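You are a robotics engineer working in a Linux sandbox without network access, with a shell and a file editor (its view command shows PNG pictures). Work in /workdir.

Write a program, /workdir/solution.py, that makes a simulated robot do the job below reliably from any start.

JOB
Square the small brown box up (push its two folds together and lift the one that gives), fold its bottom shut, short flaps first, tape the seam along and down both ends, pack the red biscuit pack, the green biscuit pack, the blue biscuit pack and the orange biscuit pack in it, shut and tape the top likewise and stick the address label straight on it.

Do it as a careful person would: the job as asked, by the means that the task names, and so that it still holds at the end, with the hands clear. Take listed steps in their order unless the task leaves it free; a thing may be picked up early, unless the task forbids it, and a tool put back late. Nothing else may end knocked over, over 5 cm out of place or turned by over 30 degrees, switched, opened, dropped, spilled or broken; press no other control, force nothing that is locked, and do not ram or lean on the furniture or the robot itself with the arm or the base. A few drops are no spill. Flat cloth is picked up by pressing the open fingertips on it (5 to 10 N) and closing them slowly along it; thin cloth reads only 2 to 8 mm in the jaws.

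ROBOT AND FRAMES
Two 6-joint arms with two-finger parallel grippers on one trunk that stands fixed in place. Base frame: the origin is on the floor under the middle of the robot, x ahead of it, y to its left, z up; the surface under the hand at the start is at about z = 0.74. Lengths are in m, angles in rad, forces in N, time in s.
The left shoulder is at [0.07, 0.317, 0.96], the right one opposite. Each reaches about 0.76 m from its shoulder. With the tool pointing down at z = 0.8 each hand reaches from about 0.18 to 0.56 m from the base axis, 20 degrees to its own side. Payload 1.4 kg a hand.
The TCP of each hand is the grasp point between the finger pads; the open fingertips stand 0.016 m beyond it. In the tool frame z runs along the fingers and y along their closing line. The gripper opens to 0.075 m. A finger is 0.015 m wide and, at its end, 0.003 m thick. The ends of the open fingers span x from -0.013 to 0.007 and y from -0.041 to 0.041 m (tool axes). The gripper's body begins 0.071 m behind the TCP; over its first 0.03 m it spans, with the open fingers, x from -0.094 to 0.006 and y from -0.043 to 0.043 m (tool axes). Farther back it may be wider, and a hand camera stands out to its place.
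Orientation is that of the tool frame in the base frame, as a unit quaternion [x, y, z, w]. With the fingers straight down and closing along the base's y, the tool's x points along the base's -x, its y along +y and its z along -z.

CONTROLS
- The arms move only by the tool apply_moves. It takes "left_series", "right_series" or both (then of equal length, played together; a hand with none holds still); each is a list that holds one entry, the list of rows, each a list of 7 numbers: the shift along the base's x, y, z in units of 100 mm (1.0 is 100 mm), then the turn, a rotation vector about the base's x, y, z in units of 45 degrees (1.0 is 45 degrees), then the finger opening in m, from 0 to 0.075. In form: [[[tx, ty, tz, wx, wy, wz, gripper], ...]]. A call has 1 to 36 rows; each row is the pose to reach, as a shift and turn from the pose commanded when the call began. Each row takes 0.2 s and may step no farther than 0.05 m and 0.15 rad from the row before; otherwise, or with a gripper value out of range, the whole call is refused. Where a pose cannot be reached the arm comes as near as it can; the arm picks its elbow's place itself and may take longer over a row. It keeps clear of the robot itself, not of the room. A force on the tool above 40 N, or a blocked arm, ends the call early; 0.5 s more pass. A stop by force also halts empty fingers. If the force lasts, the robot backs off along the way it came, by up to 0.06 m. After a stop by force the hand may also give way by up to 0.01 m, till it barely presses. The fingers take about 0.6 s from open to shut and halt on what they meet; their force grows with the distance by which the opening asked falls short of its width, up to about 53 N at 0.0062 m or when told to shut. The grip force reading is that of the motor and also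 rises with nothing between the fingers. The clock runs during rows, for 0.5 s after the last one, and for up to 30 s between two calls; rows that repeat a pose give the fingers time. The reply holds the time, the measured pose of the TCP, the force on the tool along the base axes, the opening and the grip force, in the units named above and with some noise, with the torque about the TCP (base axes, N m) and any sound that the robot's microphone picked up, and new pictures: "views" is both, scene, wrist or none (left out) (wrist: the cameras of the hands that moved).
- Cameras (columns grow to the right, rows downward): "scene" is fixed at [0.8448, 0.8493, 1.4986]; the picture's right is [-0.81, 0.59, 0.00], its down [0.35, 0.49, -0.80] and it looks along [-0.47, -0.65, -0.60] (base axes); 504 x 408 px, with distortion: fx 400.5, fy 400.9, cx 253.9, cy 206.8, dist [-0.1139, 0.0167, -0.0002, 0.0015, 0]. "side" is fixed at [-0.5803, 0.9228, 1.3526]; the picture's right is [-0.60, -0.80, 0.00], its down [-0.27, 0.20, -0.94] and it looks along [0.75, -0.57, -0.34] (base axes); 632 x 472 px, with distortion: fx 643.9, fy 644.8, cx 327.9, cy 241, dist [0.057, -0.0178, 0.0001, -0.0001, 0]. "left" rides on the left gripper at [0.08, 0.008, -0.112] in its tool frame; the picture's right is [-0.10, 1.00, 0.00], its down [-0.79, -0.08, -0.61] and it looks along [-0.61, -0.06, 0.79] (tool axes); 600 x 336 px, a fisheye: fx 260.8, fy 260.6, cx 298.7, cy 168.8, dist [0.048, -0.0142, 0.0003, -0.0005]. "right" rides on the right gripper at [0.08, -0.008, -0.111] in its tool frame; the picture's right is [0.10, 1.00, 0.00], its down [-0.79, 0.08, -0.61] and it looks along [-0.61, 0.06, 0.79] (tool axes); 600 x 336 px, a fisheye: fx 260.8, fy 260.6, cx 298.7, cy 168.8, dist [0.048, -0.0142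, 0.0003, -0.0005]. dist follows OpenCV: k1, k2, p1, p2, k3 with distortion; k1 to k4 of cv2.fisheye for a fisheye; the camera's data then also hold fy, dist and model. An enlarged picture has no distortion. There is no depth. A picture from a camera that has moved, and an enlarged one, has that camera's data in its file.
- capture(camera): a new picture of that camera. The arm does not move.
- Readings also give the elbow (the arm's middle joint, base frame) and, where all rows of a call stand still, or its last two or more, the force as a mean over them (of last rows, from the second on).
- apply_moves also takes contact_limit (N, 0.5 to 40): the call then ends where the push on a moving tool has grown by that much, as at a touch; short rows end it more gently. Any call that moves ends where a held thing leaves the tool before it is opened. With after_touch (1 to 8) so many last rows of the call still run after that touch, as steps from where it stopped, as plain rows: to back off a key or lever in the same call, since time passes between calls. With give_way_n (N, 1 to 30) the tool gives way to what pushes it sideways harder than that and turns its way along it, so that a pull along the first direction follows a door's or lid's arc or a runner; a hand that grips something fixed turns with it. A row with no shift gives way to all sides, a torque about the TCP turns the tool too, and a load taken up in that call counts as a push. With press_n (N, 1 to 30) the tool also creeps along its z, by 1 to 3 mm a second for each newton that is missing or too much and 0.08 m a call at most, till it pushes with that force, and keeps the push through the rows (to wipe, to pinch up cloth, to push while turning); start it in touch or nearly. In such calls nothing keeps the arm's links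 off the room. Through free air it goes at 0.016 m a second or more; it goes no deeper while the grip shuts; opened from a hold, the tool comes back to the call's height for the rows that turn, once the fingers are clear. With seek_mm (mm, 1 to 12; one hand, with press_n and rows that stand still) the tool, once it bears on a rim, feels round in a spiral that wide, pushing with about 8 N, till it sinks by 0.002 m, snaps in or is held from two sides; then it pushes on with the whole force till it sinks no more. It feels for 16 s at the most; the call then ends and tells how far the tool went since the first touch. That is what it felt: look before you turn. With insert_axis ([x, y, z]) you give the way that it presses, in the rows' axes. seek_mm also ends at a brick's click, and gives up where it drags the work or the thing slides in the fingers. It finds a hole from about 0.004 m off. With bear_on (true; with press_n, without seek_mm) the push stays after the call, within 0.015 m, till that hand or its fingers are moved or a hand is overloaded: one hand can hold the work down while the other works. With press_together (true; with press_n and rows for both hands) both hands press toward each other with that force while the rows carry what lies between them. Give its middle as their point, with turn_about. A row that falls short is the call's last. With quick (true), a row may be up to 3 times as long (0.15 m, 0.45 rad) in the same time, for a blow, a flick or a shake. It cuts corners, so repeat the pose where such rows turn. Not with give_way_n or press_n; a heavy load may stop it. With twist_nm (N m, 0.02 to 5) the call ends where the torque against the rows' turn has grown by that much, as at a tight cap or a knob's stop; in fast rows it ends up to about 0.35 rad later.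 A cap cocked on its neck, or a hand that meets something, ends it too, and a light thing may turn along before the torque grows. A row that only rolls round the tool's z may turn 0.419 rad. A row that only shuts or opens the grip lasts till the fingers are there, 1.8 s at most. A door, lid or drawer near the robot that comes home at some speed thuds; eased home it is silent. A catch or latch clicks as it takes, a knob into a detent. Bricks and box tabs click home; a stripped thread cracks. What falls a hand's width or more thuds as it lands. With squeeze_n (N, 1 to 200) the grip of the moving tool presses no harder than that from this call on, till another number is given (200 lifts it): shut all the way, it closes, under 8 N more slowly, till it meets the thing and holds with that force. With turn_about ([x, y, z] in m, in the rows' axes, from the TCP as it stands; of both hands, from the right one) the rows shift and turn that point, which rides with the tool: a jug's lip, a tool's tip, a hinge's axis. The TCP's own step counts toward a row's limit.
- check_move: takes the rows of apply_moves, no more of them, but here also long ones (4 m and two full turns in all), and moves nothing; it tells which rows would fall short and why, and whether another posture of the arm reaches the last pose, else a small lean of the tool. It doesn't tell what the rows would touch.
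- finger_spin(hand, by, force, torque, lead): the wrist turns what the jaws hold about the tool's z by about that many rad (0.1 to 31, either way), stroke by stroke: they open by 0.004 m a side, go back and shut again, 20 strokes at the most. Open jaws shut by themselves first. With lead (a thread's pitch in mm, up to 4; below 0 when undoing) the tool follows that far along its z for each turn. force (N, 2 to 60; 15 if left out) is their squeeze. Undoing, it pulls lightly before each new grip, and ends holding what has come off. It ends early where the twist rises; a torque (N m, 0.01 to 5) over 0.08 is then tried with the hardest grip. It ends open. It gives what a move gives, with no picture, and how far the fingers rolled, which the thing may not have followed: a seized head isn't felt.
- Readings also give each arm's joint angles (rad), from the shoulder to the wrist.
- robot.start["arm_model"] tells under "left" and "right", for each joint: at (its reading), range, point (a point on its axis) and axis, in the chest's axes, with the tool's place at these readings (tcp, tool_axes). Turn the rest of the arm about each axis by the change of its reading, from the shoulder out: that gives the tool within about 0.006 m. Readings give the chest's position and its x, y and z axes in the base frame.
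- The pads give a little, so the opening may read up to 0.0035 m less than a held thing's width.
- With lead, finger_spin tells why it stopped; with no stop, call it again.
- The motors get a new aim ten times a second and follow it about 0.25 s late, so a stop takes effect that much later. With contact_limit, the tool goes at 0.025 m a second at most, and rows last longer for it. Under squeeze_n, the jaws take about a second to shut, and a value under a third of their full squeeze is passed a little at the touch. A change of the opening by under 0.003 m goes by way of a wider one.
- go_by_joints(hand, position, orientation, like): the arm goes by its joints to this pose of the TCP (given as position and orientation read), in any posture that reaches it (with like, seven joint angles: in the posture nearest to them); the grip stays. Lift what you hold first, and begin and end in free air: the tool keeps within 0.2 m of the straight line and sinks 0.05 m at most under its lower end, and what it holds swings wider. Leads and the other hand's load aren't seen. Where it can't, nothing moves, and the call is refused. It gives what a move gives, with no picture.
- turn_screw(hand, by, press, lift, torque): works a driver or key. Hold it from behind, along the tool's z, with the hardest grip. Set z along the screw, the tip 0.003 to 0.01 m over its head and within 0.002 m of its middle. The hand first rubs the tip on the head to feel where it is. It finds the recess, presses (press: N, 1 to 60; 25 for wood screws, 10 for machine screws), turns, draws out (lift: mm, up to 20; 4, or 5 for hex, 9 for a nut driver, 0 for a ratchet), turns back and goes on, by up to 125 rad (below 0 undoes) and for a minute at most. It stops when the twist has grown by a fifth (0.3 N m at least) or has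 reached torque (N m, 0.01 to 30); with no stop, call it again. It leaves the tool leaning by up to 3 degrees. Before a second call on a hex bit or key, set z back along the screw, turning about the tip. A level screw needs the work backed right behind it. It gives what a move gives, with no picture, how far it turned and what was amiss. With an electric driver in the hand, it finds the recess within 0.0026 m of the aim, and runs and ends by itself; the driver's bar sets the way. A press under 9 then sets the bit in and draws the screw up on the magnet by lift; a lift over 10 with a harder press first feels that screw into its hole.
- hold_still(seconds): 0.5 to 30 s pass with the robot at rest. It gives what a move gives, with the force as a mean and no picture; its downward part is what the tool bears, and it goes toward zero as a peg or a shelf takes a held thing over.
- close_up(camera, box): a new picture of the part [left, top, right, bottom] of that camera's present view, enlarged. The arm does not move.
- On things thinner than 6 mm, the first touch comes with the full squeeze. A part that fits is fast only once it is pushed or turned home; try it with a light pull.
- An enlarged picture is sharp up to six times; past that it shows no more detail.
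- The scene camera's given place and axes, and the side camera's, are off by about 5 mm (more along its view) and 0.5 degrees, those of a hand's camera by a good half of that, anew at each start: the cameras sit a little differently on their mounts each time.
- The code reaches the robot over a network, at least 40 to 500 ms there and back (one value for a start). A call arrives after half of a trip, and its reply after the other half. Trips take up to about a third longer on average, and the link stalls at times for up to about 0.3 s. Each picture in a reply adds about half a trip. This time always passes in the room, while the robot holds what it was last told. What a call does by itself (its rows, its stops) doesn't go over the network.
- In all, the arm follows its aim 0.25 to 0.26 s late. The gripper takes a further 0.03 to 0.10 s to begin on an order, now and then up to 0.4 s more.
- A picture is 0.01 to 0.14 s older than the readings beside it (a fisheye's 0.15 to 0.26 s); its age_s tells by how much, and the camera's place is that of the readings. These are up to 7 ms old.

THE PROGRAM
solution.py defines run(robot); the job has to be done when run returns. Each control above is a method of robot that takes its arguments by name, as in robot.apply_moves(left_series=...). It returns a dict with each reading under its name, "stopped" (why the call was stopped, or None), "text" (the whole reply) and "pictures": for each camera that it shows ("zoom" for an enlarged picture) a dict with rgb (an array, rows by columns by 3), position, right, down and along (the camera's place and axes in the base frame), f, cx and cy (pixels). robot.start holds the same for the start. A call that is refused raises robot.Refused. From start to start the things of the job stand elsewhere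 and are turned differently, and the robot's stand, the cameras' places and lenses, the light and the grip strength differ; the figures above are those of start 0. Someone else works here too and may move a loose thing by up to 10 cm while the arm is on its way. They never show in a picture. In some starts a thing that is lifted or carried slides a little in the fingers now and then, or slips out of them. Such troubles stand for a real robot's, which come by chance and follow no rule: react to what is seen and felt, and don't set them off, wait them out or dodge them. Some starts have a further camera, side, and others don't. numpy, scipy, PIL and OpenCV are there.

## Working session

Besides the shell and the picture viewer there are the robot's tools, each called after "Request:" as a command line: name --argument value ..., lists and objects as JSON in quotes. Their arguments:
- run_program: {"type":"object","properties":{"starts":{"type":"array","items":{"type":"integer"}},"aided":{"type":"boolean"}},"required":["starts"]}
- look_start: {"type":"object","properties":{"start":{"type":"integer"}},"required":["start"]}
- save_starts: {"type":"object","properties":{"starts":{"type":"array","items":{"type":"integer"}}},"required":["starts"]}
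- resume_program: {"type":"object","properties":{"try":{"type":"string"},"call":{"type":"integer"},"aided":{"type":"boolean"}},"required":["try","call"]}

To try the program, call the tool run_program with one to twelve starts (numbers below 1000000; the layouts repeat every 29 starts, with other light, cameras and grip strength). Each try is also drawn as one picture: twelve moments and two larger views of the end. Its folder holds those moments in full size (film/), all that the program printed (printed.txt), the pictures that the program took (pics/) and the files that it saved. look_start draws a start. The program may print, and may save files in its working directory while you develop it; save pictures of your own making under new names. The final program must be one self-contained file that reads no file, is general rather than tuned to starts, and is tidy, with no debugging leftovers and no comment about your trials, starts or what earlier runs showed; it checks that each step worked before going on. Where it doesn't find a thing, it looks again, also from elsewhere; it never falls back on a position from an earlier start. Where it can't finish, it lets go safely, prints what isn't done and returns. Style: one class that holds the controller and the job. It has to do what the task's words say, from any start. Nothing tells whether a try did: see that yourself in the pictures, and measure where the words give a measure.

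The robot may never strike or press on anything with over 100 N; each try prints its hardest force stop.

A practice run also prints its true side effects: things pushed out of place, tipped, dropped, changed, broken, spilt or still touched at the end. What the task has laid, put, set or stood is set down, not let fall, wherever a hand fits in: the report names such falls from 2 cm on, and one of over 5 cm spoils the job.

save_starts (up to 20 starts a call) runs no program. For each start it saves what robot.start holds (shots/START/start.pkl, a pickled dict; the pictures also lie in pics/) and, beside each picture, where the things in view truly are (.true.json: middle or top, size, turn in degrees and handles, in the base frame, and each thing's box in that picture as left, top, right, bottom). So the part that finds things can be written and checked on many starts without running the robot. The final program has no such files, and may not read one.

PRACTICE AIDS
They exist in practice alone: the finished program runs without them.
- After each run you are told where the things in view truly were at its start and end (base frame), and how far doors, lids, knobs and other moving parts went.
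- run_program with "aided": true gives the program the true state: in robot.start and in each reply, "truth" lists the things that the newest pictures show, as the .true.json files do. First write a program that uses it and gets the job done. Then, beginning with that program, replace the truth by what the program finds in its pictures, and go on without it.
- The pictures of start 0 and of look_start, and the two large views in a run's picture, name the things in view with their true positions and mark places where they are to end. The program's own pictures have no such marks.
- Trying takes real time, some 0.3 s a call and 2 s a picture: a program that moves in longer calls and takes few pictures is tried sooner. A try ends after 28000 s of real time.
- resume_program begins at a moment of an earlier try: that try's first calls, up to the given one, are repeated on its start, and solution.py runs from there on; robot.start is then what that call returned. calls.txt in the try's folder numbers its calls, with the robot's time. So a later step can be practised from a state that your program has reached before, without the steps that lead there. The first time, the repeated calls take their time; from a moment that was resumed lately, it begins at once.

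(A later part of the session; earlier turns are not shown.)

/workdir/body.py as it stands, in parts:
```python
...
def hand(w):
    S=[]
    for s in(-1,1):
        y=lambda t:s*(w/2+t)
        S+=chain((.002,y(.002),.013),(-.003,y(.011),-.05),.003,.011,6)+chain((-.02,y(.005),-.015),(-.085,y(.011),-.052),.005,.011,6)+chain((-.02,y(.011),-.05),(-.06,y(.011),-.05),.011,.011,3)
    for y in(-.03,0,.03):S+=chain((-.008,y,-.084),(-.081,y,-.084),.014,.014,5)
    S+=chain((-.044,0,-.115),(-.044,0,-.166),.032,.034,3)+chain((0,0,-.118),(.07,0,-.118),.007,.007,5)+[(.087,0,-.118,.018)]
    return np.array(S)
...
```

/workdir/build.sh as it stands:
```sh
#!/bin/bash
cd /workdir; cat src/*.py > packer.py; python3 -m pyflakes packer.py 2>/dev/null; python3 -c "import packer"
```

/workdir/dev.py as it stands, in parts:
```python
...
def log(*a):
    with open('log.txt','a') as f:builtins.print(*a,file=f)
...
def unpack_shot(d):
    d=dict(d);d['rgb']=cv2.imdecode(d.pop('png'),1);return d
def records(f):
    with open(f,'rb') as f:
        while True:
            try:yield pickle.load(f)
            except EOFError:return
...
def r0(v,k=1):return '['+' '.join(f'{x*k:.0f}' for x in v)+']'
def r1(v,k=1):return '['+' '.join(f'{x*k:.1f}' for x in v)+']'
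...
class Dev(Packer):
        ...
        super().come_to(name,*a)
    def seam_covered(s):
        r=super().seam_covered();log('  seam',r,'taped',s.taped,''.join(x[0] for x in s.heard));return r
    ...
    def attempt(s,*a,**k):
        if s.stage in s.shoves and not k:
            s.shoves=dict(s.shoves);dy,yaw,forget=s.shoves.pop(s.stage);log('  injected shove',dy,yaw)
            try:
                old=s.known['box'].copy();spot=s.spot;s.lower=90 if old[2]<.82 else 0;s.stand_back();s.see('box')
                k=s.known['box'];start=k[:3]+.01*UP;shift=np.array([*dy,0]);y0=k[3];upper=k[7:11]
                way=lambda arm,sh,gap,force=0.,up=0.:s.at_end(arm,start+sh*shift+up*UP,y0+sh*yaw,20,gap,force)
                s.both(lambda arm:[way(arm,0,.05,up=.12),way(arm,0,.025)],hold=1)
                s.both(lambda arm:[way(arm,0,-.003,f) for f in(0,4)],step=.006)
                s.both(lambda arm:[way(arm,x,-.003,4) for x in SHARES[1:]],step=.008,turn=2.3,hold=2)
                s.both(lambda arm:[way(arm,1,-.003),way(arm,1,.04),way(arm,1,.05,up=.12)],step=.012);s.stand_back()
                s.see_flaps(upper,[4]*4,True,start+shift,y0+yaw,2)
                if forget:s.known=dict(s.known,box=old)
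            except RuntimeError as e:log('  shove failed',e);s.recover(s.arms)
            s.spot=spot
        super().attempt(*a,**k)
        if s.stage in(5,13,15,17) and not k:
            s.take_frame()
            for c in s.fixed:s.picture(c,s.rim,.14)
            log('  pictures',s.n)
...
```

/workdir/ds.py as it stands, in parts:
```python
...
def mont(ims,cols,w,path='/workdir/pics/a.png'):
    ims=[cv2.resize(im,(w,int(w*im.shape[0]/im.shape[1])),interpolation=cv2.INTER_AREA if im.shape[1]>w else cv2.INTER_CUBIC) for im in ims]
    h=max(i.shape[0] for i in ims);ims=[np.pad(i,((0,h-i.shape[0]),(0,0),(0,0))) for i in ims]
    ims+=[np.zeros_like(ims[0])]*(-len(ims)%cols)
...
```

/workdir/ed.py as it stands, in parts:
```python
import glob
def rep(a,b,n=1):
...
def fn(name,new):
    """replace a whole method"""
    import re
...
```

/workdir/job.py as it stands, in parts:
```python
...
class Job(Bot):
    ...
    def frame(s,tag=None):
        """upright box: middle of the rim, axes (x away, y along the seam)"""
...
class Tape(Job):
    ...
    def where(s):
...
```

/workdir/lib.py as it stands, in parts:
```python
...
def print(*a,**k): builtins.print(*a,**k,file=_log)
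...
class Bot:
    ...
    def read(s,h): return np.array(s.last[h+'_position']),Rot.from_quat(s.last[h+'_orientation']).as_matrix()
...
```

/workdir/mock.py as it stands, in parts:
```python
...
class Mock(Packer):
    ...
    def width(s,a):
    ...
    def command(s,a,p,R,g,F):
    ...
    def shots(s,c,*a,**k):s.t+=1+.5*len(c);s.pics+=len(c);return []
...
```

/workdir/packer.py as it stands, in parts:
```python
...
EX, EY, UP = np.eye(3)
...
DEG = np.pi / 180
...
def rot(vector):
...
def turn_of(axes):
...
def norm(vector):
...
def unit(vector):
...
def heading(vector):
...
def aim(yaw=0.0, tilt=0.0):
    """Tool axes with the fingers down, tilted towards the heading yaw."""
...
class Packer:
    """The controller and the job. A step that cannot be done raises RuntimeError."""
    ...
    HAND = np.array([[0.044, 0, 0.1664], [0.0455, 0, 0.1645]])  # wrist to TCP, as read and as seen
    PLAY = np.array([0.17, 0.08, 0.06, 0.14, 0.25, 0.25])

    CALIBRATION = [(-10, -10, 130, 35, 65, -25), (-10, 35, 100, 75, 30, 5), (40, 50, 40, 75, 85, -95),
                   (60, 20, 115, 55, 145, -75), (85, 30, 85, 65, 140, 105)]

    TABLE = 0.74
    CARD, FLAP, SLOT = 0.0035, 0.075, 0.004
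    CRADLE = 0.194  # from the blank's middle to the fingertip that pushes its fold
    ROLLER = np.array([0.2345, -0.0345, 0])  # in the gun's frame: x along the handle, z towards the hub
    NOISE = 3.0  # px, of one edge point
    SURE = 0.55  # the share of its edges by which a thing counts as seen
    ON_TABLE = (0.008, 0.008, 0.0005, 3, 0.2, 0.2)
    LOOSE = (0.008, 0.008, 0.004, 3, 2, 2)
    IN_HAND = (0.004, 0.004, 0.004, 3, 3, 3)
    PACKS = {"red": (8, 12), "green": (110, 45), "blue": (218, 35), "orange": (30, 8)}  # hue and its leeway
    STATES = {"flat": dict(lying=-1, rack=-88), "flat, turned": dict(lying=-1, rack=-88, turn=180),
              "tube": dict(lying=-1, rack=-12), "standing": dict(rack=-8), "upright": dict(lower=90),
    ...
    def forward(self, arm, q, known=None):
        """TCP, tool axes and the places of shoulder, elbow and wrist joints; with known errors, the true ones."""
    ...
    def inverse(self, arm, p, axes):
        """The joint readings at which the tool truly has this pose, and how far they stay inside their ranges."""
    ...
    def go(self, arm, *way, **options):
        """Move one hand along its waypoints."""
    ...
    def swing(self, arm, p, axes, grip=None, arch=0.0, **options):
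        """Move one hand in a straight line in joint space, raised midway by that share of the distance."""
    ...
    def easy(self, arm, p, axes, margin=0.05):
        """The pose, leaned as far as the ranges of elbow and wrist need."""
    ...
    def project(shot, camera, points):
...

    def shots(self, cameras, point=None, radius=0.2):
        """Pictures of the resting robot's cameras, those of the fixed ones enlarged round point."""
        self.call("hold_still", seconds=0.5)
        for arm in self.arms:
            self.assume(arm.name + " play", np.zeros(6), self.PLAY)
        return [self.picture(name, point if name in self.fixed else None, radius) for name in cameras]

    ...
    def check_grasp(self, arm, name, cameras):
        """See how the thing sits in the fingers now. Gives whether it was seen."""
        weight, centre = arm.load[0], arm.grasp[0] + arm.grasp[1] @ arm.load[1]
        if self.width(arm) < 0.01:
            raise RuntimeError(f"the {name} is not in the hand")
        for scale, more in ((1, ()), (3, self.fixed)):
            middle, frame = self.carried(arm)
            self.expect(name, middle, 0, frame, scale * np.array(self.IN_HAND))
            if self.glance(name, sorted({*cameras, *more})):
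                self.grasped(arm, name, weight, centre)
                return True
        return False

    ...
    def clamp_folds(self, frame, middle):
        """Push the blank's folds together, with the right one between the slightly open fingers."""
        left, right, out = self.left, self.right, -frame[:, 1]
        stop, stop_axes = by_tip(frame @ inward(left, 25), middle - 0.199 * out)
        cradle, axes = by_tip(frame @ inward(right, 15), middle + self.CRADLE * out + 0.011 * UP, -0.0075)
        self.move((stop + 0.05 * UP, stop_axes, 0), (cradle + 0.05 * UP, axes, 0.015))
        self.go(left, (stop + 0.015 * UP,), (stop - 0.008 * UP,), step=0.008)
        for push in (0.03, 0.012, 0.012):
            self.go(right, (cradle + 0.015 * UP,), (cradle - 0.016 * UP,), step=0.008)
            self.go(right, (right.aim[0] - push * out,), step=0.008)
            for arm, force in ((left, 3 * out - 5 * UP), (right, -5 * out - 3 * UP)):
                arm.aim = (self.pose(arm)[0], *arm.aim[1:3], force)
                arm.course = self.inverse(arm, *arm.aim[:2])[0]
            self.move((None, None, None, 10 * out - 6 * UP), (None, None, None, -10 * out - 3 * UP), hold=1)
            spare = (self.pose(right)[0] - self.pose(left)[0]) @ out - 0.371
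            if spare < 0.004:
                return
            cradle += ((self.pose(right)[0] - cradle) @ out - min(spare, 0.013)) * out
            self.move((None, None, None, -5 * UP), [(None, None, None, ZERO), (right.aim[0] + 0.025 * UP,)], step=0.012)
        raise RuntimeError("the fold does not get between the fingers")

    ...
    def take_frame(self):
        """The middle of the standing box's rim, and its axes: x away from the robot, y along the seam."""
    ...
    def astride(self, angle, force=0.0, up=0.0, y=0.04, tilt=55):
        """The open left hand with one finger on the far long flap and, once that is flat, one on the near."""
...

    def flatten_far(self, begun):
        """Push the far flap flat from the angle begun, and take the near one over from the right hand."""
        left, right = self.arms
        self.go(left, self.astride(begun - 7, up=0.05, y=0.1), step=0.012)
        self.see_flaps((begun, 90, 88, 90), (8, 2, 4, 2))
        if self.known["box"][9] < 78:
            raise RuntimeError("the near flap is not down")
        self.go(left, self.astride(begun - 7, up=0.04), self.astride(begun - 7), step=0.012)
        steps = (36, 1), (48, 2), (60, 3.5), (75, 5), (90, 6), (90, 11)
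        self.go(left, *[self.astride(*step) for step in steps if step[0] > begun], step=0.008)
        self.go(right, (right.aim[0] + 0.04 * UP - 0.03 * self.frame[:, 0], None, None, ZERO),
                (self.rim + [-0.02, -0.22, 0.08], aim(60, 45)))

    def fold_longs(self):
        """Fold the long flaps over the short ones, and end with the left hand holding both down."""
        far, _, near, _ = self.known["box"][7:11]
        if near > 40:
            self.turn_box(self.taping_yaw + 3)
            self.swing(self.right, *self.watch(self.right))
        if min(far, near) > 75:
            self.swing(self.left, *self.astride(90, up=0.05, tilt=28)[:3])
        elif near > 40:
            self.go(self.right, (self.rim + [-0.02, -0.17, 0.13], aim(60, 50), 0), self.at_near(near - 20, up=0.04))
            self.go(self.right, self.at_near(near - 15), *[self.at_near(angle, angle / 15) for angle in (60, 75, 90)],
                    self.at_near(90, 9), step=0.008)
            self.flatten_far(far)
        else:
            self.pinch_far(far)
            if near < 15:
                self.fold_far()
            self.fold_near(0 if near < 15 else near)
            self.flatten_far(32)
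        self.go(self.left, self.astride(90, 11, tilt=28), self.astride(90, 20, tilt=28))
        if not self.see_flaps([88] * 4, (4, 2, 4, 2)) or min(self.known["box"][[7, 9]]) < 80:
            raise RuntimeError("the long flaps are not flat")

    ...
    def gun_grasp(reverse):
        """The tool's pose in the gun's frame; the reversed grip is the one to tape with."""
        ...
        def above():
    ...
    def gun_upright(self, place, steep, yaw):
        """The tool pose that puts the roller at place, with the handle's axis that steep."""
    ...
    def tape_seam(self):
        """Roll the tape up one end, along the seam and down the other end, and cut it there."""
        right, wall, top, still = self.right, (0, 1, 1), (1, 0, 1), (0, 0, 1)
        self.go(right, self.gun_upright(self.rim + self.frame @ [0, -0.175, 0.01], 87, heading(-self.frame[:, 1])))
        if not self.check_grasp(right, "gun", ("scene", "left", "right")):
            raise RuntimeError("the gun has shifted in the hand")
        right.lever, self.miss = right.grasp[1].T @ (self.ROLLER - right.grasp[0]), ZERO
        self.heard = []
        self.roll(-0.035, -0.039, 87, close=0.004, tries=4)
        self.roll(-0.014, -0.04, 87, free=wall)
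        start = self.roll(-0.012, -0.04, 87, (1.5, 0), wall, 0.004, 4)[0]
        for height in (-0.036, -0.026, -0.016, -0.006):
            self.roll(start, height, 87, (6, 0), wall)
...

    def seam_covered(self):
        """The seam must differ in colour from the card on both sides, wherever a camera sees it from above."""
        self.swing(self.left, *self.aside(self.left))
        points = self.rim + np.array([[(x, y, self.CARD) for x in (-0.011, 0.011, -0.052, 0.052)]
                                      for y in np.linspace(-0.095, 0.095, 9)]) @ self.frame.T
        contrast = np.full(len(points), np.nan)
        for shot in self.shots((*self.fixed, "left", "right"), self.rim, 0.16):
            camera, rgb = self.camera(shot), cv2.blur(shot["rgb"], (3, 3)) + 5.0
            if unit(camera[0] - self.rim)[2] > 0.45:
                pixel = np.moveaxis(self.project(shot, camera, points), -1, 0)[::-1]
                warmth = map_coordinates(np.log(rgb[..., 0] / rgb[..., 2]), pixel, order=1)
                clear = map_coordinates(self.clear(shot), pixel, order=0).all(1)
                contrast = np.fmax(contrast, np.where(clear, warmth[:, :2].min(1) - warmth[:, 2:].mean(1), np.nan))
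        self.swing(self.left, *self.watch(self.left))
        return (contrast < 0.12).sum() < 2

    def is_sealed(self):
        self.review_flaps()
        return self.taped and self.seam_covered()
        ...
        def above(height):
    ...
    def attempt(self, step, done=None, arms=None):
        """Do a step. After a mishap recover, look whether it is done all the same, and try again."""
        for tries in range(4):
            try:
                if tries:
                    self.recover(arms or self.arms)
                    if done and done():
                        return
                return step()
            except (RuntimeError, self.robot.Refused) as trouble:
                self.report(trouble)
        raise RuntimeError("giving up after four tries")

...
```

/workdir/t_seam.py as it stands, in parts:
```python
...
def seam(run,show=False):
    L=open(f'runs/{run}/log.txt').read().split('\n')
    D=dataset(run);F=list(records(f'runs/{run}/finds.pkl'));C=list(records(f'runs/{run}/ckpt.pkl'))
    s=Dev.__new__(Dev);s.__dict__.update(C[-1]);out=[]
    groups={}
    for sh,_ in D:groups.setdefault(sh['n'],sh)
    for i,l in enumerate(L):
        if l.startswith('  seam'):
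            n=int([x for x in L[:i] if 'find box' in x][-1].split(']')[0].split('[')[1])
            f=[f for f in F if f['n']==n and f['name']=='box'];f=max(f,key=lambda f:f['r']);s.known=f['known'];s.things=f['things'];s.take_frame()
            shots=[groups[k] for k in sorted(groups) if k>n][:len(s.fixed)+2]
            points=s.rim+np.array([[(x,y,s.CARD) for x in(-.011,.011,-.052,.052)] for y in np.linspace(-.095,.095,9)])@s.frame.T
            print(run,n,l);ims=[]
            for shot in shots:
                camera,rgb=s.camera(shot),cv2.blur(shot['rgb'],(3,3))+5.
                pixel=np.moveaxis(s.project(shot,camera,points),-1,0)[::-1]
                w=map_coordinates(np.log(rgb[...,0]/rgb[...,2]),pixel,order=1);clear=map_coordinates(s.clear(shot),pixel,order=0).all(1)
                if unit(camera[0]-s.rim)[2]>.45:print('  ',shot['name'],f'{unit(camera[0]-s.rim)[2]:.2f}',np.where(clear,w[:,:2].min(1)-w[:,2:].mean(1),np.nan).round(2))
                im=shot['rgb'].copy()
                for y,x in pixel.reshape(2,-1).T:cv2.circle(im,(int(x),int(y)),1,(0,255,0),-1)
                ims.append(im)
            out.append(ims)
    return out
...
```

View /workdir/pics/a.png

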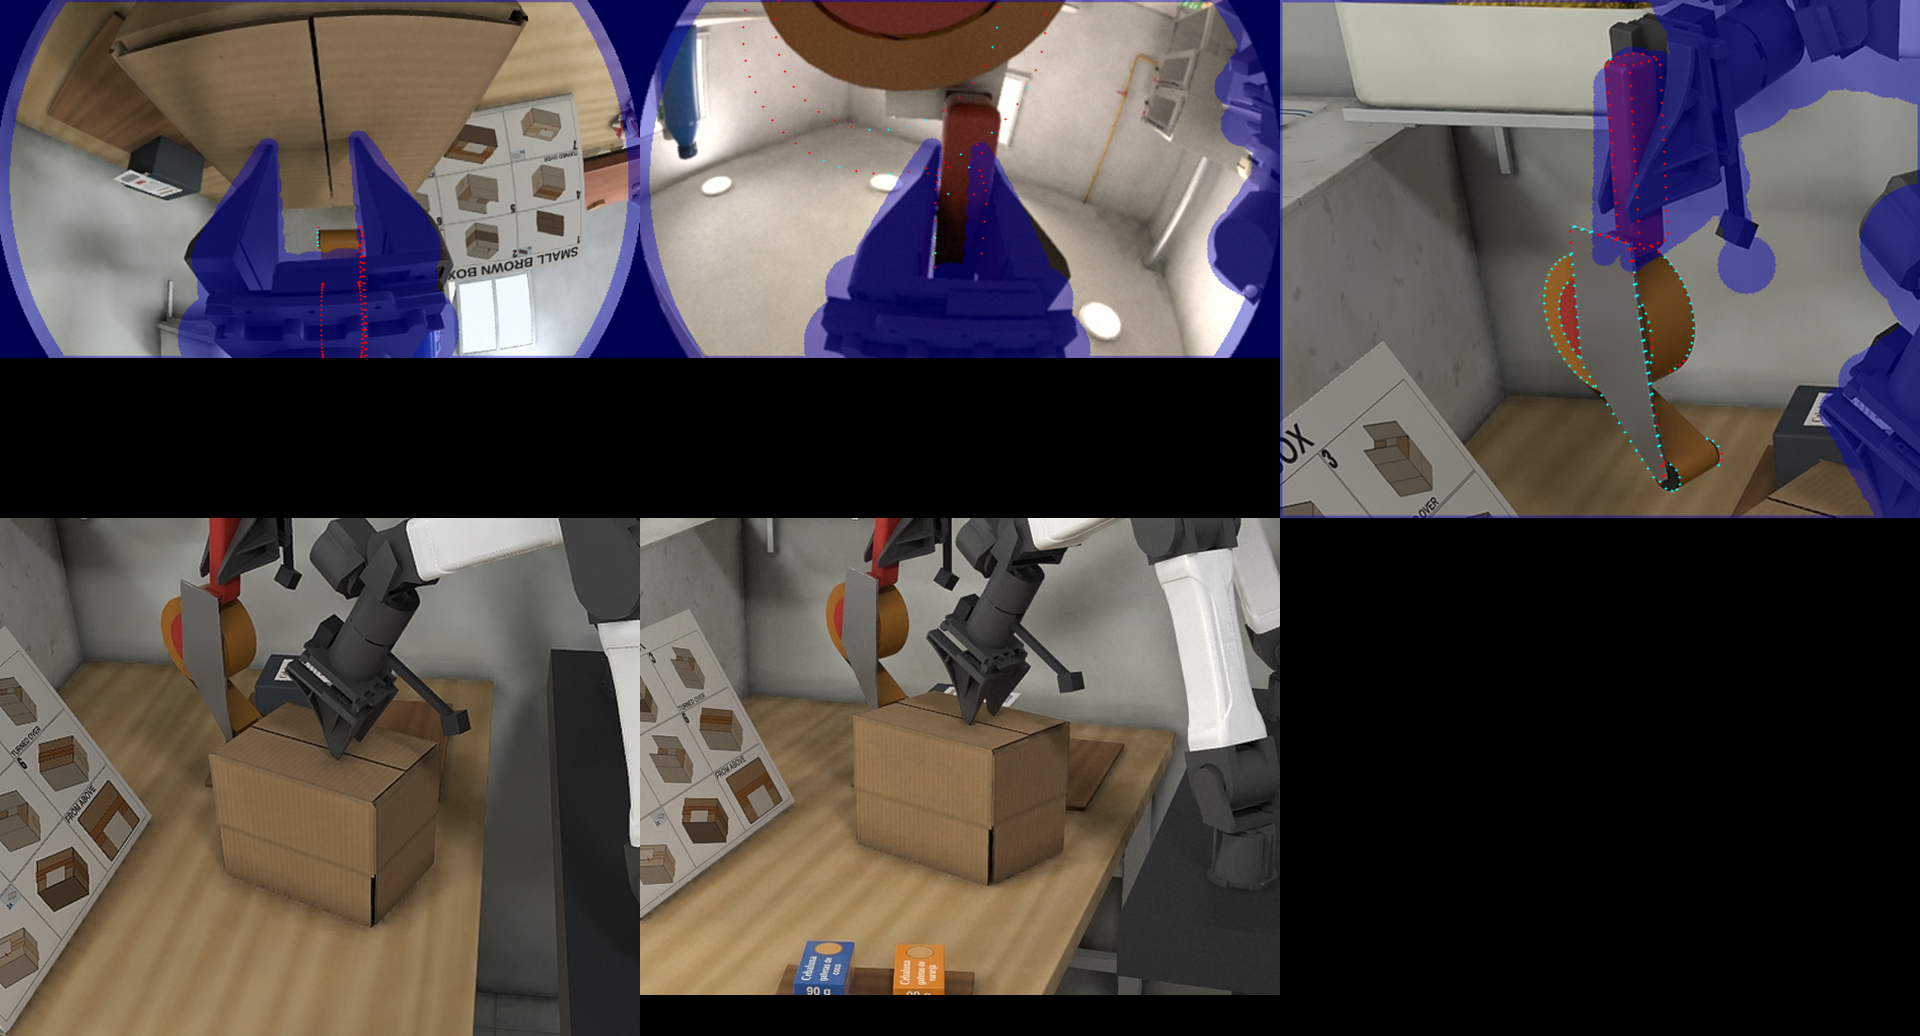

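```bash
cd /workdir && W=640 C=3 python3 show.py 077_start27 248 254 259 && python3 - <<'EOF'
from ds import *
F=list(records('runs/077_start27/finds.pkl'))
for f in F:
    if f['n'] in(49,115,120,153,162,244,248,254,259,265):
        k=f['known'];print(f['n'],f['name'],f"{f['r']:.2f}",'R',r1(k['right joints']),r0(k['right foot'][:3],1e3),r1(k['right foot'][3:]),r1(k['right play']),r0(k['right'][:3],1e3),'sc',r0(k['scene'][:3],1e3),r1(k['scene'][3:]),'gun',r0(f['before'][0]['gun'][:3],1e3),r0(k['gun'][:3],1e3))
for r in (19,20,21,22,23,24,25,26,27,28):
    C=list(records(f'runs/077_start{r}/ckpt.pkl'));F=[f for f in records(f'runs/077_start{r}/finds.pkl') if f['name']=='box']
    L=open(f'runs/077_start{r}/moves.txt').read().split('\n');n=int([l for l in L if 'flatten_far:1222' in l][0][1:].split(']')[0])
    s=Dev.__new__(Dev);s.__dict__.update([c for c in C if c.get('stage')==5][0]);f=[f for f in F if f['n']<n][-1];s.known=f['known'];s.things=f['things'];s.take_frame()
    out=[]
    for F_,tilt in((6,55),(11,55),(11,28),(20,28)):
        p,R,g,force=s.astride(90,F_,tilt=tilt);s.left.trend=np.zeros(6);q=s.inverse(s.left,*s.easy(s.left,p,R,.02))[0];s.left.course=q
        a=s.forward(s.left,q)[:2];b=s.command(s.left,p,R,g,force)
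        out.append(f'{norm(a[0]-b[0])*1e3:.0f}mm {norm(turn_of(a[1]@b[1].T)):.0f}°')
    print(r,r0(s.rim,1e3),f'{heading(s.frame[:,0]):.0f}',out,r0(q/DEG),'L',r1(s.known['left joints']),r0(s.known['left foot'][:3],1e3),'R',r1(s.known['right joints']))
EOF
grep "fit " runs/077_start27/log.txt | tr '\n' ' '
```

```text
49 box 0.83 R [0.6 -0.0 0.1 -3.4 0.3 4.3] [-14 10 -1] [-0.5 -0.2 0.0] [-0.0 0.0 0.0 0.0 0.0 0.1] [-1 3 2] sc [4 5 -6] [-0.3 0.2 0.5] gun [380 -235 777] [380 -235 777]
49 box 0.70 R [0.7 -0.1 0.1 -3.4 0.3 4.3] [-13 10 -1] [-0.5 -0.2 0.0] [0.0 0.0 0.0 0.0 -0.1 0.0] [-1 3 2] sc [5 4 -6] [-0.3 0.2 0.5] gun [380 -235 777] [380 -235 777]
115 gun 0.77 R [0.5 0.0 -0.0 -3.5 0.4 4.1] [-14 9 -1] [-0.5 -0.1 0.0] [-0.0 0.0 -0.0 -0.0 0.0 0.0] [-1 3 2] sc [4 5 -6] [-0.3 0.2 0.5] gun [366 -370 810] [365 -365 810]
153 box 0.57 R [0.5 -0.1 -0.2 -3.2 0.4 4.1] [-14 9 -2] [-0.5 -0.2 0.0] [-0.0 -0.0 0.0 0.0 0.0 -0.0] [-1 3 2] sc [4 6 -6] [-0.4 0.2 0.5] gun [374 -371 777] [374 -371 777]
162 box 0.79 R [0.4 -0.1 -0.3 -3.1 0.4 4.0] [-15 10 -3] [-0.4 -0.2 0.0] [-0.0 -0.1 -0.0 -0.1 -0.2 0.0] [-2 2 2] sc [4 6 -6] [-0.4 0.2 0.5] gun [374 -371 777] [374 -371 777]
244 box 0.77 R [0.2 -0.3 -0.3 -2.9 0.4 3.9] [-16 10 -3] [-0.4 -0.2 0.0] [0.1 0.0 0.0 0.0 -0.1 -0.0] [-2 2 2] sc [4 6 -7] [-0.4 0.2 0.4] gun [373 -371 777] [373 -371 777]
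248 gun 0.76 R [0.2 -0.3 -0.2 -2.9 0.4 3.8] [-16 11 -3] [-0.4 -0.2 0.0] [0.1 0.0 0.0 0.1 0.0 -0.1] [-2 2 2] sc [4 6 -7] [-0.4 0.2 0.4] gun [373 -371 777] [377 -373 777]
254 gun 0.61 R [0.2 -0.3 -0.2 -2.9 0.4 3.8] [-16 11 -3] [-0.4 -0.2 0.0] [-0.0 -0.0 0.0 0.0 0.0 -0.1] [-2 2 2] sc [4 6 -7] [-0.4 0.2 0.4] gun [376 -373 880] [376 -373 880]
259 gun 0.79 R [0.2 -0.3 -0.2 -2.9 0.4 3.8] [-16 11 -3] [-0.4 -0.2 0.0] [0.0 -0.0 -0.0 -0.0 -0.0 -0.0] [-2 2 3] sc [4 6 -7] [-0.4 0.2 0.5] gun [480 -211 1133] [478 -213 1132]
265 gun 0.70 R [0.2 -0.3 -0.2 -2.9 0.4 3.8] [-16 11 -3] [-0.4 -0.2 0.0] [0.0 0.0 0.0 0.0 -0.0 0.0] [-2 2 3] sc [4 6 -7] [-0.4 0.2 0.5] gun [615 -45 1160] [613 -46 1161]
19 [434 21 911] 64 ['48mm 9°', '87mm 17°', '53mm 10°', '93mm 19°'] [39 19 96 38 96 11] L [0.1 0.5 -0.1 0.6 0.1 1.3] [-0 3 -4] R [-0.6 -0.0 -0.0 1.0 -1.8 0.5]
20 [438 15 911] 65 ['48mm 9°', '87mm 17°', '53mm 10°', '93mm 19°'] [38 20 94 39 95 13] L [0.6 0.8 0.0 -0.2 1.4 -0.2] [-4 -1 -1] R [-0.6 0.8 -0.0 -0.8 -1.1 1.4]
21 [437 21 910] 65 ['48mm 9°', '87mm 17°', '56mm 11°', '99mm 20°'] [42 15 100 35 98 15] L [-0.2 0.2 -0.1 3.4 -0.6 0.4] [23 0 -5] R [0.7 0.3 -0.8 -2.4 2.1 5.0]
22 [437 16 910] 64 ['48mm 9°', '87mm 17°', '53mm 10°', '95mm 19°'] [39 20 95 38 96 11] L [0.5 0.7 0.4 0.3 -0.1 1.4] [1 1 -3] R [-0.5 0.5 -0.4 2.6 -0.7 1.4]
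23 [439 18 912] 66 ['47mm 9°', '86mm 17°', '53mm 11°', '95mm 19°'] [42 14 101 35 97 14] L [0.1 0.9 0.1 2.2 1.2 1.8] [30 -6 -3] R [-0.3 0.7 -1.0 -0.3 -0.6 0.8]
24 [432 22 910] 64 ['48mm 9°', '87mm 17°', '53mm 11°', '94mm 19°'] [39 16 99 36 95 11] L [-0.0 0.4 -0.2 1.2 0.2 0.6] [6 -5 -4] R [-0.2 0.8 -0.1 1.6 -0.6 1.1]
25 [428 21 910] 63 ['47mm 9°', '84mm 16°', '50mm 10°', '88mm 18°'] [40 16 99 38 93 7] L [0.5 0.6 -0.2 -0.5 2.5 5.4] [7 2 -5] R [-0.2 -0.0 -0.2 4.0 -2.0 1.2]
26 [436 13 911] 62 ['49mm 10°', '90mm 17°', '56mm 11°', '99mm 20°'] [39 14 101 34 95 15] L [0.5 0.6 -0.1 2.9 0.1 -3.9] [17 -15 -5] R [-0.3 0.4 -0.1 -1.1 1.3 1.4]
27 [442 7 909] 62 ['46mm 9°', '83mm 16°', '48mm 9°', '85mm 16°'] [39 29 83 46 97 9] L [-0.9 0.2 -0.5 -4.8 -1.7 0.6] [-31 12 -0] R [0.4 -0.1 -0.3 -3.1 0.4 4.0]
28 [438 25 911] 63 ['46mm 9°', '84mm 16°', '49mm 10°', '87mm 17°'] [38 18 96 40 97 10] L [-0.6 0.0 -0.1 -2.1 -2.1 -0.6] [-5 -6 -2] R [-0.3 0.5 -0.1 3.1 -0.6 0.7]
  [11] fit left 0.89   [14] fit left 0.76   [18] fit left 0.78   [21] fit left 0.85   [25] fit left 0.64   [29] fit right 0.82   [32] fit right 0.77   [36] fit right 0.83   [39] fit right 0.79   [43] fit right 0.66 
```

View /workdir/pics/a.png

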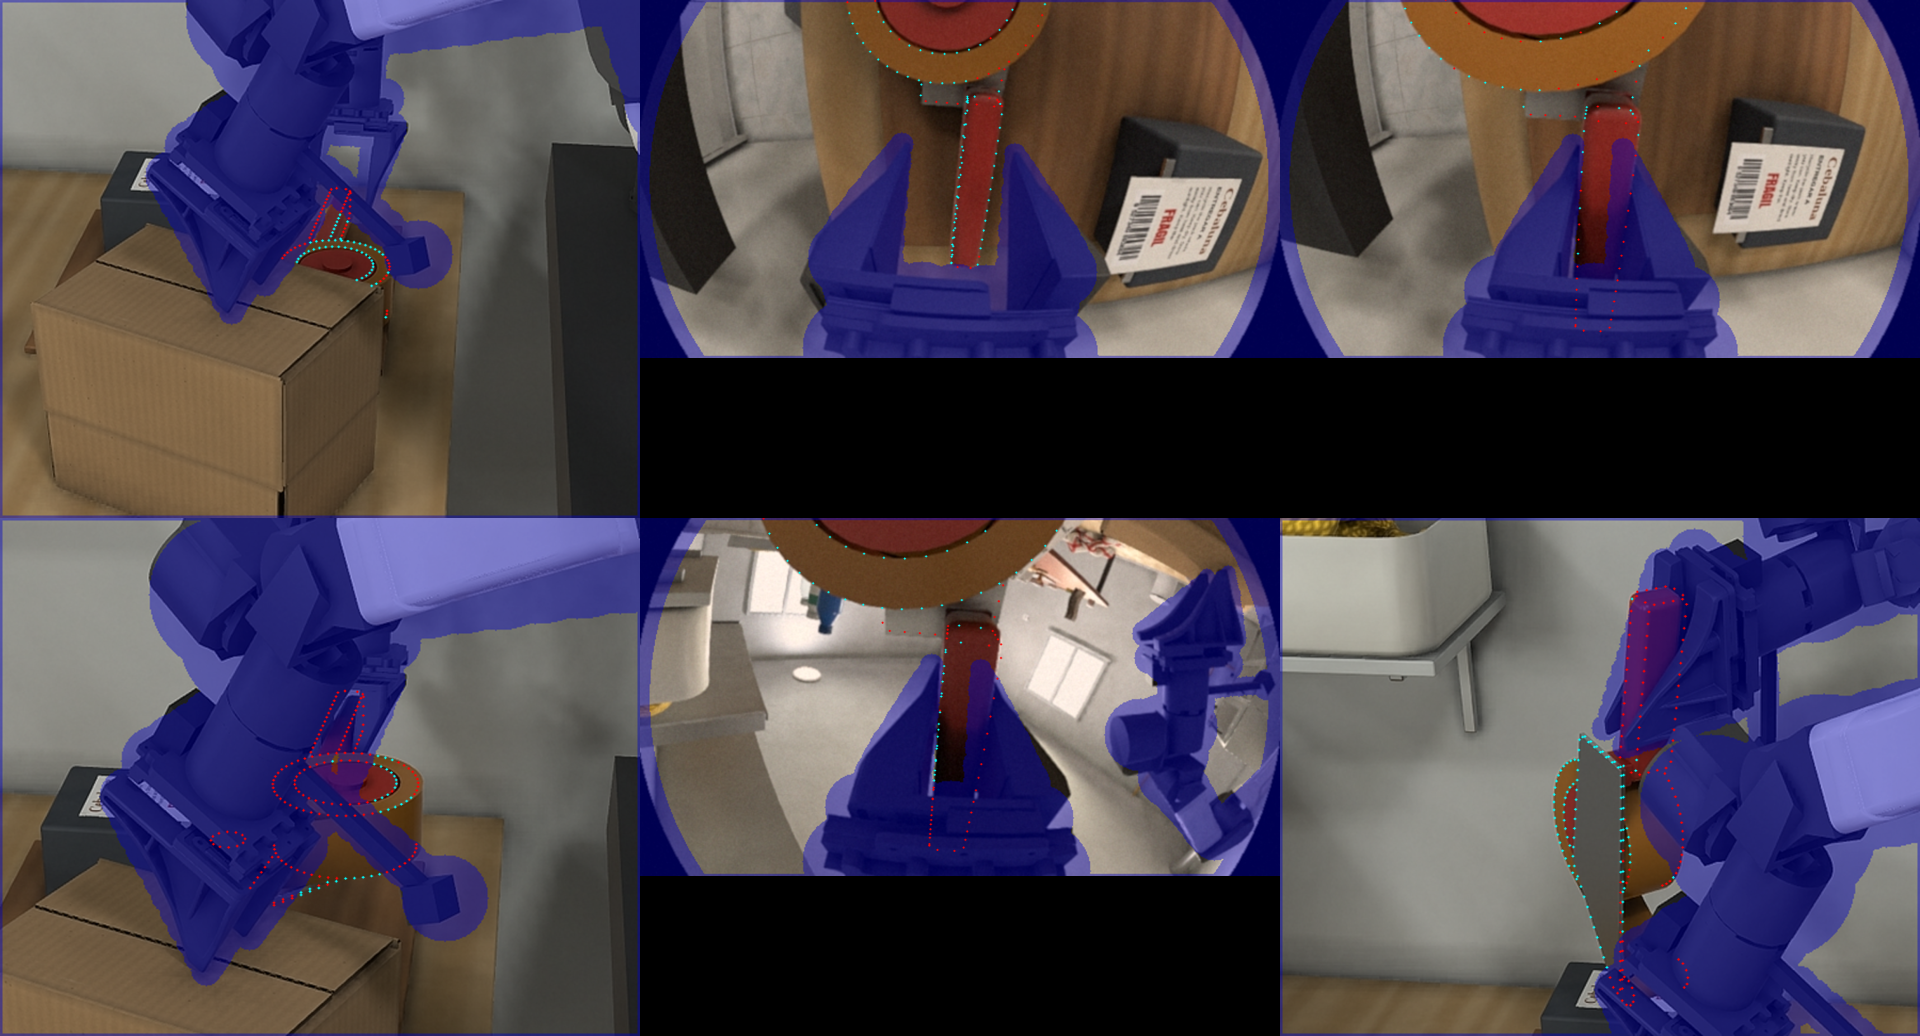

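```bash
cd /workdir && sed -n 1,60p src/20_vision.py; python3 - <<'EOF'
from ds import *
C=list(records('runs/077_start27/ckpt.pkl'));s=Dev.__new__(Dev);s.__dict__.update(C[-1])
for a,T in records('runs/077_start27/shots.pkl'):
    if a['n']>=257:
        q=a['joints']['right'];print(a['n'],a['name'],r1(q/DEG),r0(s.forward(s.right,q,s.known)[0],1e3),a.get('age_s'))
print(s.LOW/DEG,s.HIGH/DEG)
EOF
sed -n '259,282p' runs/077_start27/calls.txt | cut -c1-150
```

```text
    # ------------------------------------------------------------------ cameras

    def picture(self, name, point=None, radius=0.15):
        """A picture of that camera, or an enlarged one of what lies within radius of point."""
        if point is None:
            shot = self.call("capture", camera=name)["pictures"][name]
        else:
            lens = self.lenses[name]
            middle = self.project(lens, self.frame_of(lens), point)
            half = lens["f"] * radius / norm(point - lens["position"]) * np.array([1.2, 1.0])
            size = np.array(lens["rgb"].shape[1::-1])
            low = np.clip(middle - half, 0, size - 40)
            box = np.r_[low, np.clip(middle + half, low + 40, size)]
            shot = self.call("close_up", camera=name, box=box.astype(int).tolist())["pictures"]["zoom"]
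        shot = dict(shot, name=name, joints={arm.name: self.joints(arm) for arm in self.arms},
                    widths={arm.name: self.width(arm) for arm in self.arms})
        for arm in self.arms:
            if arm.name == name:
                p, axes = self.forward(arm, self.joints(arm))[:2]
                place, frame = self.frame_of(shot)
                shot["mount"] = axes.T @ (place - p), axes.T @ frame
        return shot

    @staticmethod
    def frame_of(shot):
        return np.array(shot["position"]), np.column_stack([shot["right"], shot["down"], shot["along"]])

    def camera(self, shot, known=None):
        """Where the camera truly stood, by what is known of its errors."""
        known, name = known or self.known, shot["name"]
        error = known[name]
        if name in self.fixed:
            place, frame = self.frame_of(shot)
            return place + self.frame_of(self.lenses[name])[1] @ error[:3], rot(error[3:]) @ frame
        p, axes = self.forward(getattr(self, name), shot["joints"][name], known)[:2]
        return p + axes @ (shot["mount"][0] + error[:3]), axes @ rot(error[3:]) @ shot["mount"][1]

    @staticmethod
    def project(shot, camera, points):
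        x, y, z = np.moveaxis((points - camera[0]) @ camera[1], -1, 0)
        k = shot.get("dist")
        if shot.get("model") == "fisheye":
            r = np.hypot(x, y) + 1e-12
            t = np.minimum(np.arctan2(r, z), 1.7)
            scale = t * (1 + k[0] * t ** 2 + k[1] * t ** 4 + k[2] * t ** 6 + k[3] * t ** 8) / r
            x, y = x * scale, y * scale
        else:
            x, y = x / np.maximum(z, 0.01), y / np.maximum(z, 0.01)
            if shot.get("model") == "radial":
                r2 = np.minimum(x * x + y * y, 1.5)
                scale = 1 + k[0] * r2 + k[1] * r2 ** 2 + k[4] * r2 ** 3
                x, y = (x * scale + 2 * k[2] * x * y + k[3] * (r2 + 2 * x * x),
                        y * scale + 2 * k[3] * x * y + k[2] * (r2 + 2 * y * y))
        return np.stack([shot["f"] * x + shot["cx"], shot.get("fy", shot["f"]) * y + shot["cy"]], -1)

258 right [-3.4 -1.5 111.8 0.5 45.5 -29.5] [496 -212 1095] 0.217
259 scene [-3.4 -1.5 111.8 0.5 45.5 -29.5] [496 -212 1095] 0.107
263 left [12.5 55.6 25.6 34.9 37.2 -21.9] [625 -32 1095] 0.202
264 right [12.5 55.6 25.6 34.9 37.2 -21.9] [625 -32 1095] 0.198
265 scene [12.5 55.6 25.6 34.9 37.2 -21.9] [625 -32 1095] 0.121
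280 scene [19.0 26.5 74.9 10.2 49.0 -24.4] [554 -9 1101] 0.127
281 side [19.0 26.5 74.9 10.2 49.0 -24.4] [554 -9 1101] 0.12
[-147.995  -88.006   18.908  -88.006    2.005 -117.972] [172.976 117.972 174.981  88.006 178.018 117.972]
259 521.5 s close_up
260 522.8 s apply_moves
261 525.2 s apply_moves
262 526.2 s hold_still
263 526.3 s capture
264 526.4 s capture
265 526.5 s close_up
266 530.6 s apply_moves
267 532.0 s apply_moves
268 532.8 s apply_moves
269 533.7 s apply_moves
270 534.5 s apply_moves
271 535.5 s apply_moves
272 536.4 s apply_moves
273 537.8 s apply_moves
274 539.4 s apply_moves
275 541.5 s apply_moves
276 542.6 s apply_moves
277 543.6 s apply_moves
278 544.6 s apply_moves
279 545.4 s apply_moves
280 545.5 s close_up
281 545.6 s close_up
```

```bash
cd /workdir && grep -h "clamp_folds" runs/077_start1/moves.txt | cut -c1-120 | head -12; python3 - <<'EOF'
from ds import *
for r in (19,20,21,22,23,24,25,26,27,28):
    C=list(records(f'runs/077_start{r}/ckpt.pkl'));F=[f for f in records(f'runs/077_start{r}/finds.pkl') if f['name']=='box']
    L=open(f'runs/077_start{r}/moves.txt').read().split('\n');n=int([l for l in L if 'flatten_far:1222' in l][0][1:].split(']')[0])
    s=Packer.__new__(Packer);s.__dict__.update([c for c in C if c.get('stage')==5][0]);f=[f for f in F if f['n']<n][-1];s.known=f['known'];s.things=f['things'];s.take_frame()
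    l=s.left;l.aim=s.astride(25,up=.04);l.course=s.inverse(l,*l.aim[:2])[0];l.sent=s.forward(l,l.course)[:2];l.trend=np.zeros(6);rows=[]
    def call(control,**k):
        rows.append([(l.sent[0]+np.array(x[:3])/10,rot(np.array(x[3:6])*45)@l.sent[1]) for x in k['left_series'][0]]);return dict(stopped=None,text='')
    s.call=call;s.go(l,s.astride(25),step=.012);s.go(l,*[s.astride(*x) for x in((36,1),(48,2),(60,3.5),(75,5),(90,6),(90,11))],step=.008)
    a=s.forward(l,s.inverse(l,*s.astride(90)[:2])[0])[:2]
    print(r,len(rows[-1]),[f'{norm(p-a[0])*1e3:.0f}/{norm(turn_of(R@a[1].T)):.0f}' for p,R in rows[-1][-5:]],r0(rows[-1][-1][0],1e3))
    f=[f for f in F if f['n']<int([l for l in L if 'tape_seam:1382' in l][0][1:].split(']')[0])][-1];s.known=f['known'];s.take_frame();s.right.grasp=s.gun_grasp(True)
    print('    q3',[f"{s.inverse(s.right,*s.gun_upright(s.rim+s.frame@[0,y,z],st,heading(-s.frame[:,1])))[0][2]/DEG:.0f}" for y,z,st in((-.175,.01,87),(-.16,.01,87),(-.16,-.015,87),(-.1485,-.039,87),(-.13,.024,87),(-.16,-.015,90))],r0(s.rim,1e3),f'{heading(s.frame[:,0]):.0f}',r0(s.known['right foot'][:3],1e3))
EOF
```

```text
[64] clamp_folds:918 L [363 194 803] e[1 0 -2] 1° w0 F[-6 0 2] R [367 -213 818] e[4 1 -1] 1° w15 F[-6 -1 1]
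[65] clamp_folds:919 L [358 193 757] e[-4 -1 10] 2° w0 F[-2 2 11]
[66] clamp_folds:921 R [361 -215 757] e[-2 0 5] 1° w15 F[-0 -0 8]
[67] clamp_folds:922 R [363 -203 757] e[0 -18 5] 4° w15 F[-8 -5 4]
[68] clamp_folds:926 L [358 191 758] e[-0 -2 1] 2° w0 F[3 11 10] R [366 -195 758] e[3 7 1] 1° w15 F[-3 -6 4]
[69] clamp_folds:931 L [358 194 757] e[0 1 0] 2° w0 F[3 2 10] R [362 -201 782] e[-1 2 0] 1° w15 F[-1 1 -5]
[70] clamp_folds:921 R [359 -184 760] e[-4 -1 8] 1° w15 F[-1 -2 10]
[71] clamp_folds:922 R [361 -180 760] e[-2 -9 8] 2° w15 F[-7 -7 10]
[72] clamp_folds:926 L [358 191 757] e[0 -3 1] 2° w0 F[1 10 10] R [363 -175 762] e[2 4 1] 1° w16 F[-3 -8 5]
19 12 ['36/8', '47/9', '58/10', '78/14', '97/17'] [343 78 853]
    q3 ['54', '60', '67', '76', '66', '62'] [433 22 910] 64 [-2 -0 -4]
20 12 ['37/8', '48/9', '59/10', '78/14', '97/17'] [348 74 849]
    q3 ['43', '51', '59', '70', '59', '53'] [438 12 910] 65 [-12 -3 -2]
21 12 ['36/8', '47/9', '59/10', '78/14', '98/18'] [330 73 861]
    q3 ['48', '55', '63', '73', '62', '57'] [436 19 910] 66 [-5 -3 -1]
22 12 ['37/8', '48/9', '59/10', '78/14', '98/18'] [347 76 852]
    q3 ['55', '61', '68', '77', '68', '64'] [436 13 911] 64 [0 -4 -3]
23 12 ['35/8', '46/9', '57/10', '77/14', '95/17'] [322 77 859]
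    q3 ['55', '61', '68', '77', '68', '63'] [439 15 910] 66 [14 -9 -2]
24 12 ['36/8', '47/9', '58/10', '78/14', '97/18'] [335 84 854]
    q3 ['60', '65', '72', '80', '71', '67'] [431 21 910] 64 [7 -3 -4]
25 12 ['35/8', '46/9', '57/10', '76/13', '95/17'] [327 82 851]
    q3 ['71', '75', '81', '89', '79', '77'] [428 19 910] 63 [27 -1 -6]
26 12 ['38/8', '49/9', '60/10', '80/14', '100/18'] [333 84 859]
    q3 ['55', '61', '67', '76', '67', '63'] [435 10 910] 63 [-6 -11 -1]
27 12 ['36/7', '46/8', '57/9', '76/13', '94/16'] [365 65 835]
    q3 ['36', '46', '55', '66', '55', '48'] [434 33 910] 67 [-16 10 -3]
28 12 ['36/8', '46/9', '57/10', '75/13', '94/17'] [344 94 848]
    q3 ['63', '68', '74', '83', '73', '70'] [436 22 911] 63 [18 -8 -4]
```

```bash
cd /workdir && cat > /tmp/e.py <<'EOF'
from ed import *
rep('''    def shots(self, cameras, point=None, radius=0.2):
        """Pictures of the resting robot's cameras, those of the fixed ones enlarged round point."""
        self.call("hold_still", seconds=0.5)
''','''    def settle(self):
        """Wait till both hands are at rest."""
        for _ in range(4):
            before = [self.pose(arm)[0] for arm in self.arms]
            self.call("hold_still", seconds=0.5)
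            if all(norm(self.pose(arm)[0] - p) < 0.004 for arm, p in zip(self.arms, before)):
                return

    def shots(self, cameras, point=None, radius=0.2):
        """Pictures of the resting robot's cameras, those of the fixed ones enlarged round point."""
        self.settle()
''')
rep('''        if self.width(arm) < 0.01:
            raise RuntimeError(f"the {name} is not in the hand")
''','''        self.settle()
        if self.width(arm) < 0.01:
            raise RuntimeError(f"the {name} is not in the hand")
''')
rep('''        self.go(right, self.gun_upright(self.rim + self.frame @ [0, -0.175, 0.01], 87, heading(-self.frame[:, 1])))
''','''        self.go(right, *[self.gun_upright(self.rim + self.frame @ [x, y, 0.008], 83, heading(-self.frame[:, 1]))
                         for x, y in ((-0.06, -0.175), (0, -0.162))])
''')
rep('''    def flatten_far(self, begun):
        """Push the far flap flat from the angle begun, and take the near one over from the right hand."""
''','''    def flatten_far(self, begun, press):
        """Push the far flap flat from the angle begun, and take the near one over from the right hand."""
''')
rep('(90, 6), (90, 11)','(90, 6), (90, press)')
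rep('self.flatten_far(far)','self.flatten_far(far, 8.5)')
rep('self.flatten_far(32)','self.flatten_far(32, 10.5)')
fn('seam_covered','''
    def seam_covered(self):
        """The seam must differ in colour from the card on both sides, wherever a fixed camera sees it from above."""
        points = self.rim + np.array([[(x, y, self.CARD) for x in (-0.011, 0.011, -0.052, 0.052)]
                                      for y in np.linspace(-0.095, 0.095, 9)]) @ self.frame.T
        contrast = np.full(len(points), np.nan)
        for pose in (self.aside, self.watch):  # the left arm may hide the box in either
            self.swing(self.left, *pose(self.left))
            for shot in self.shots(self.fixed, self.rim, 0.16):
                camera, rgb = self.camera(shot), cv2.blur(shot["rgb"], (3, 3)) + 5.0
                if unit(camera[0] - self.rim)[2] > 0.4:
                    pixel = np.moveaxis(self.project(shot, camera, points), -1, 0)[::-1]
                    warmth = map_coordinates(np.log(rgb[..., 0] / rgb[..., 2]), pixel, order=1)
                    clear = map_coordinates(self.clear(shot), pixel, order=0).all(1)
                    found = warmth[:, :2].min(1) - warmth[:, 2:].mean(1)
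                    contrast = np.fmax(contrast, np.where(clear, found, np.nan))
        return (contrast < 0.12).sum() < 2
''')
rep('for tries in range(4):','for tries in range(5):')
rep('giving up after four tries','giving up after five tries')
rep('''    CRADLE = 0.194  # from the blank's middle to the fingertip that pushes its fold
''','')
rep('self.CRADLE','0.194')
s=open('dev.py').read()
s=s.replace("k=s.known['box'];start=k[:3]+.01*UP;shift=np.array([*dy,0]);y0=k[3];upper=k[7:11]","v=s.known['box'];start=v[:3]+.01*UP;shift=np.array([*dy,0]);y0=v[3];upper=v[7:11]")
open('dev.py','w').write(s)
EOF
PYTHONPATH=.:$PYTHONPATH python3 /tmp/e.py && ./build.sh && (timeout 250 python3 mock.py 0 1 2 3 4 5 6 7 8 > /tmp/m1.txt 2>&1 &) ; sed -i 's/>.45:print/>.2 and shot["name"] in s.fixed and unit(camera[0]-s.rim)[2]<.47:print/' t_seam.py; python3 - <<'EOF' 2>&1 | grep -v seam
import glob
from t_seam import *
for r in sorted(glob.glob('runs/077_start*')+glob.glob('runs/075_start*')):
    try:seam(r[5:])
    except Exception as e:pass
EOF
python3 - <<'EOF'
from ds import *
ims=[]
for r in (19,20,21,22,24,25,26,28):
    L=[int(l.split()[1]) for l in open(f'runs/077_start{r}/log.txt') if l.startswith('  pictures')]
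    S={a['n']:a for a,T in records(f'runs/077_start{r}/shots.pkl')};two=S[L[0]]['name']=='side'
    for n in (L[0],L[1],L[3]):
        ims+=[unpack_shot(S[n-two])['rgb'],unpack_shot(S[n])['rgb']]
mont(ims,6,330)
EOF
```

```text
   side 0.42 [0.41 0.41 0.42 0.42 0.44 0.58 0.67 0.69 0.58]
   side 0.30 [nan nan nan nan nan nan nan nan nan]
   side 0.33 [nan nan nan nan nan nan nan nan nan]
   side 0.38 [nan nan nan nan nan nan nan nan nan]
   side 0.25 [0.31 0.26 0.27  nan  nan  nan  nan  nan  nan]
   side 0.22 [0.13 0.14 0.15 0.18 0.15 0.14 0.17 0.16 0.17]
   side 0.26 [0.15 0.14 0.13 0.14 0.16 0.14 0.12 0.11 0.09]
   side 0.35 [0.21 0.2  0.21 0.24 0.23 0.24 0.25 0.28 0.39]
   side 0.41 [0.28 0.27 0.27 0.3  0.34 0.32 0.32 0.35 0.4 ]
   side 0.22 [0.34 0.32 0.35 0.32 0.3  0.26 0.24 0.23 0.23]
   side 0.40 [0.42 0.42 0.43 0.45 0.47 0.49 0.51 0.52 0.52]
   side 0.46 [0.51 0.52 0.55 0.54 0.54 0.55 0.55 0.57 0.57]
   side 0.25 [nan nan nan nan nan nan nan nan nan]
   side 0.29 [nan nan nan nan nan nan nan nan nan]
   side 0.22 [0.21 0.16  nan  nan  nan  nan  nan  nan  nan]
   side 0.27 [0.19 0.2  0.19 0.19 0.17  nan  nan  nan  nan]
   side 0.24 [0.28 0.28 0.28 0.28 0.3  0.27 0.28  nan  nan]
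   side 0.24 [0.26 0.27 0.26 0.29 0.27 0.28  nan  nan  nan]
   side 0.24 [0.29 0.3  0.28 0.27 0.3  0.29  nan  nan  nan]
   side 0.24 [0.27 0.27 0.27 0.27 0.28 0.3  0.25  nan  nan]
   side 0.24 [0.24 0.28 0.31 0.28 0.29 0.29  nan  nan  nan]
   side 0.24 [0.28 0.29 0.28 0.27 0.27 0.29 0.27  nan  nan]
   side 0.24 [0.27 0.28 0.26 0.29 0.29 0.29 0.28  nan  nan]
   side 0.25 [0.31 0.25 0.24 0.29 0.27  nan  nan  nan  nan]
   side 0.27 [0.25 0.24 0.22 0.22 0.22 0.23 0.23 0.23 0.25]
   side 0.32 [0.31 0.29 0.29 0.28 0.29 0.29 0.29 0.28 0.31]
   side 0.21 [0.18 0.17 0.17 0.15 0.15 0.14 0.12 0.12 0.1 ]
   side 0.30 [nan nan nan nan nan nan nan nan nan]
```

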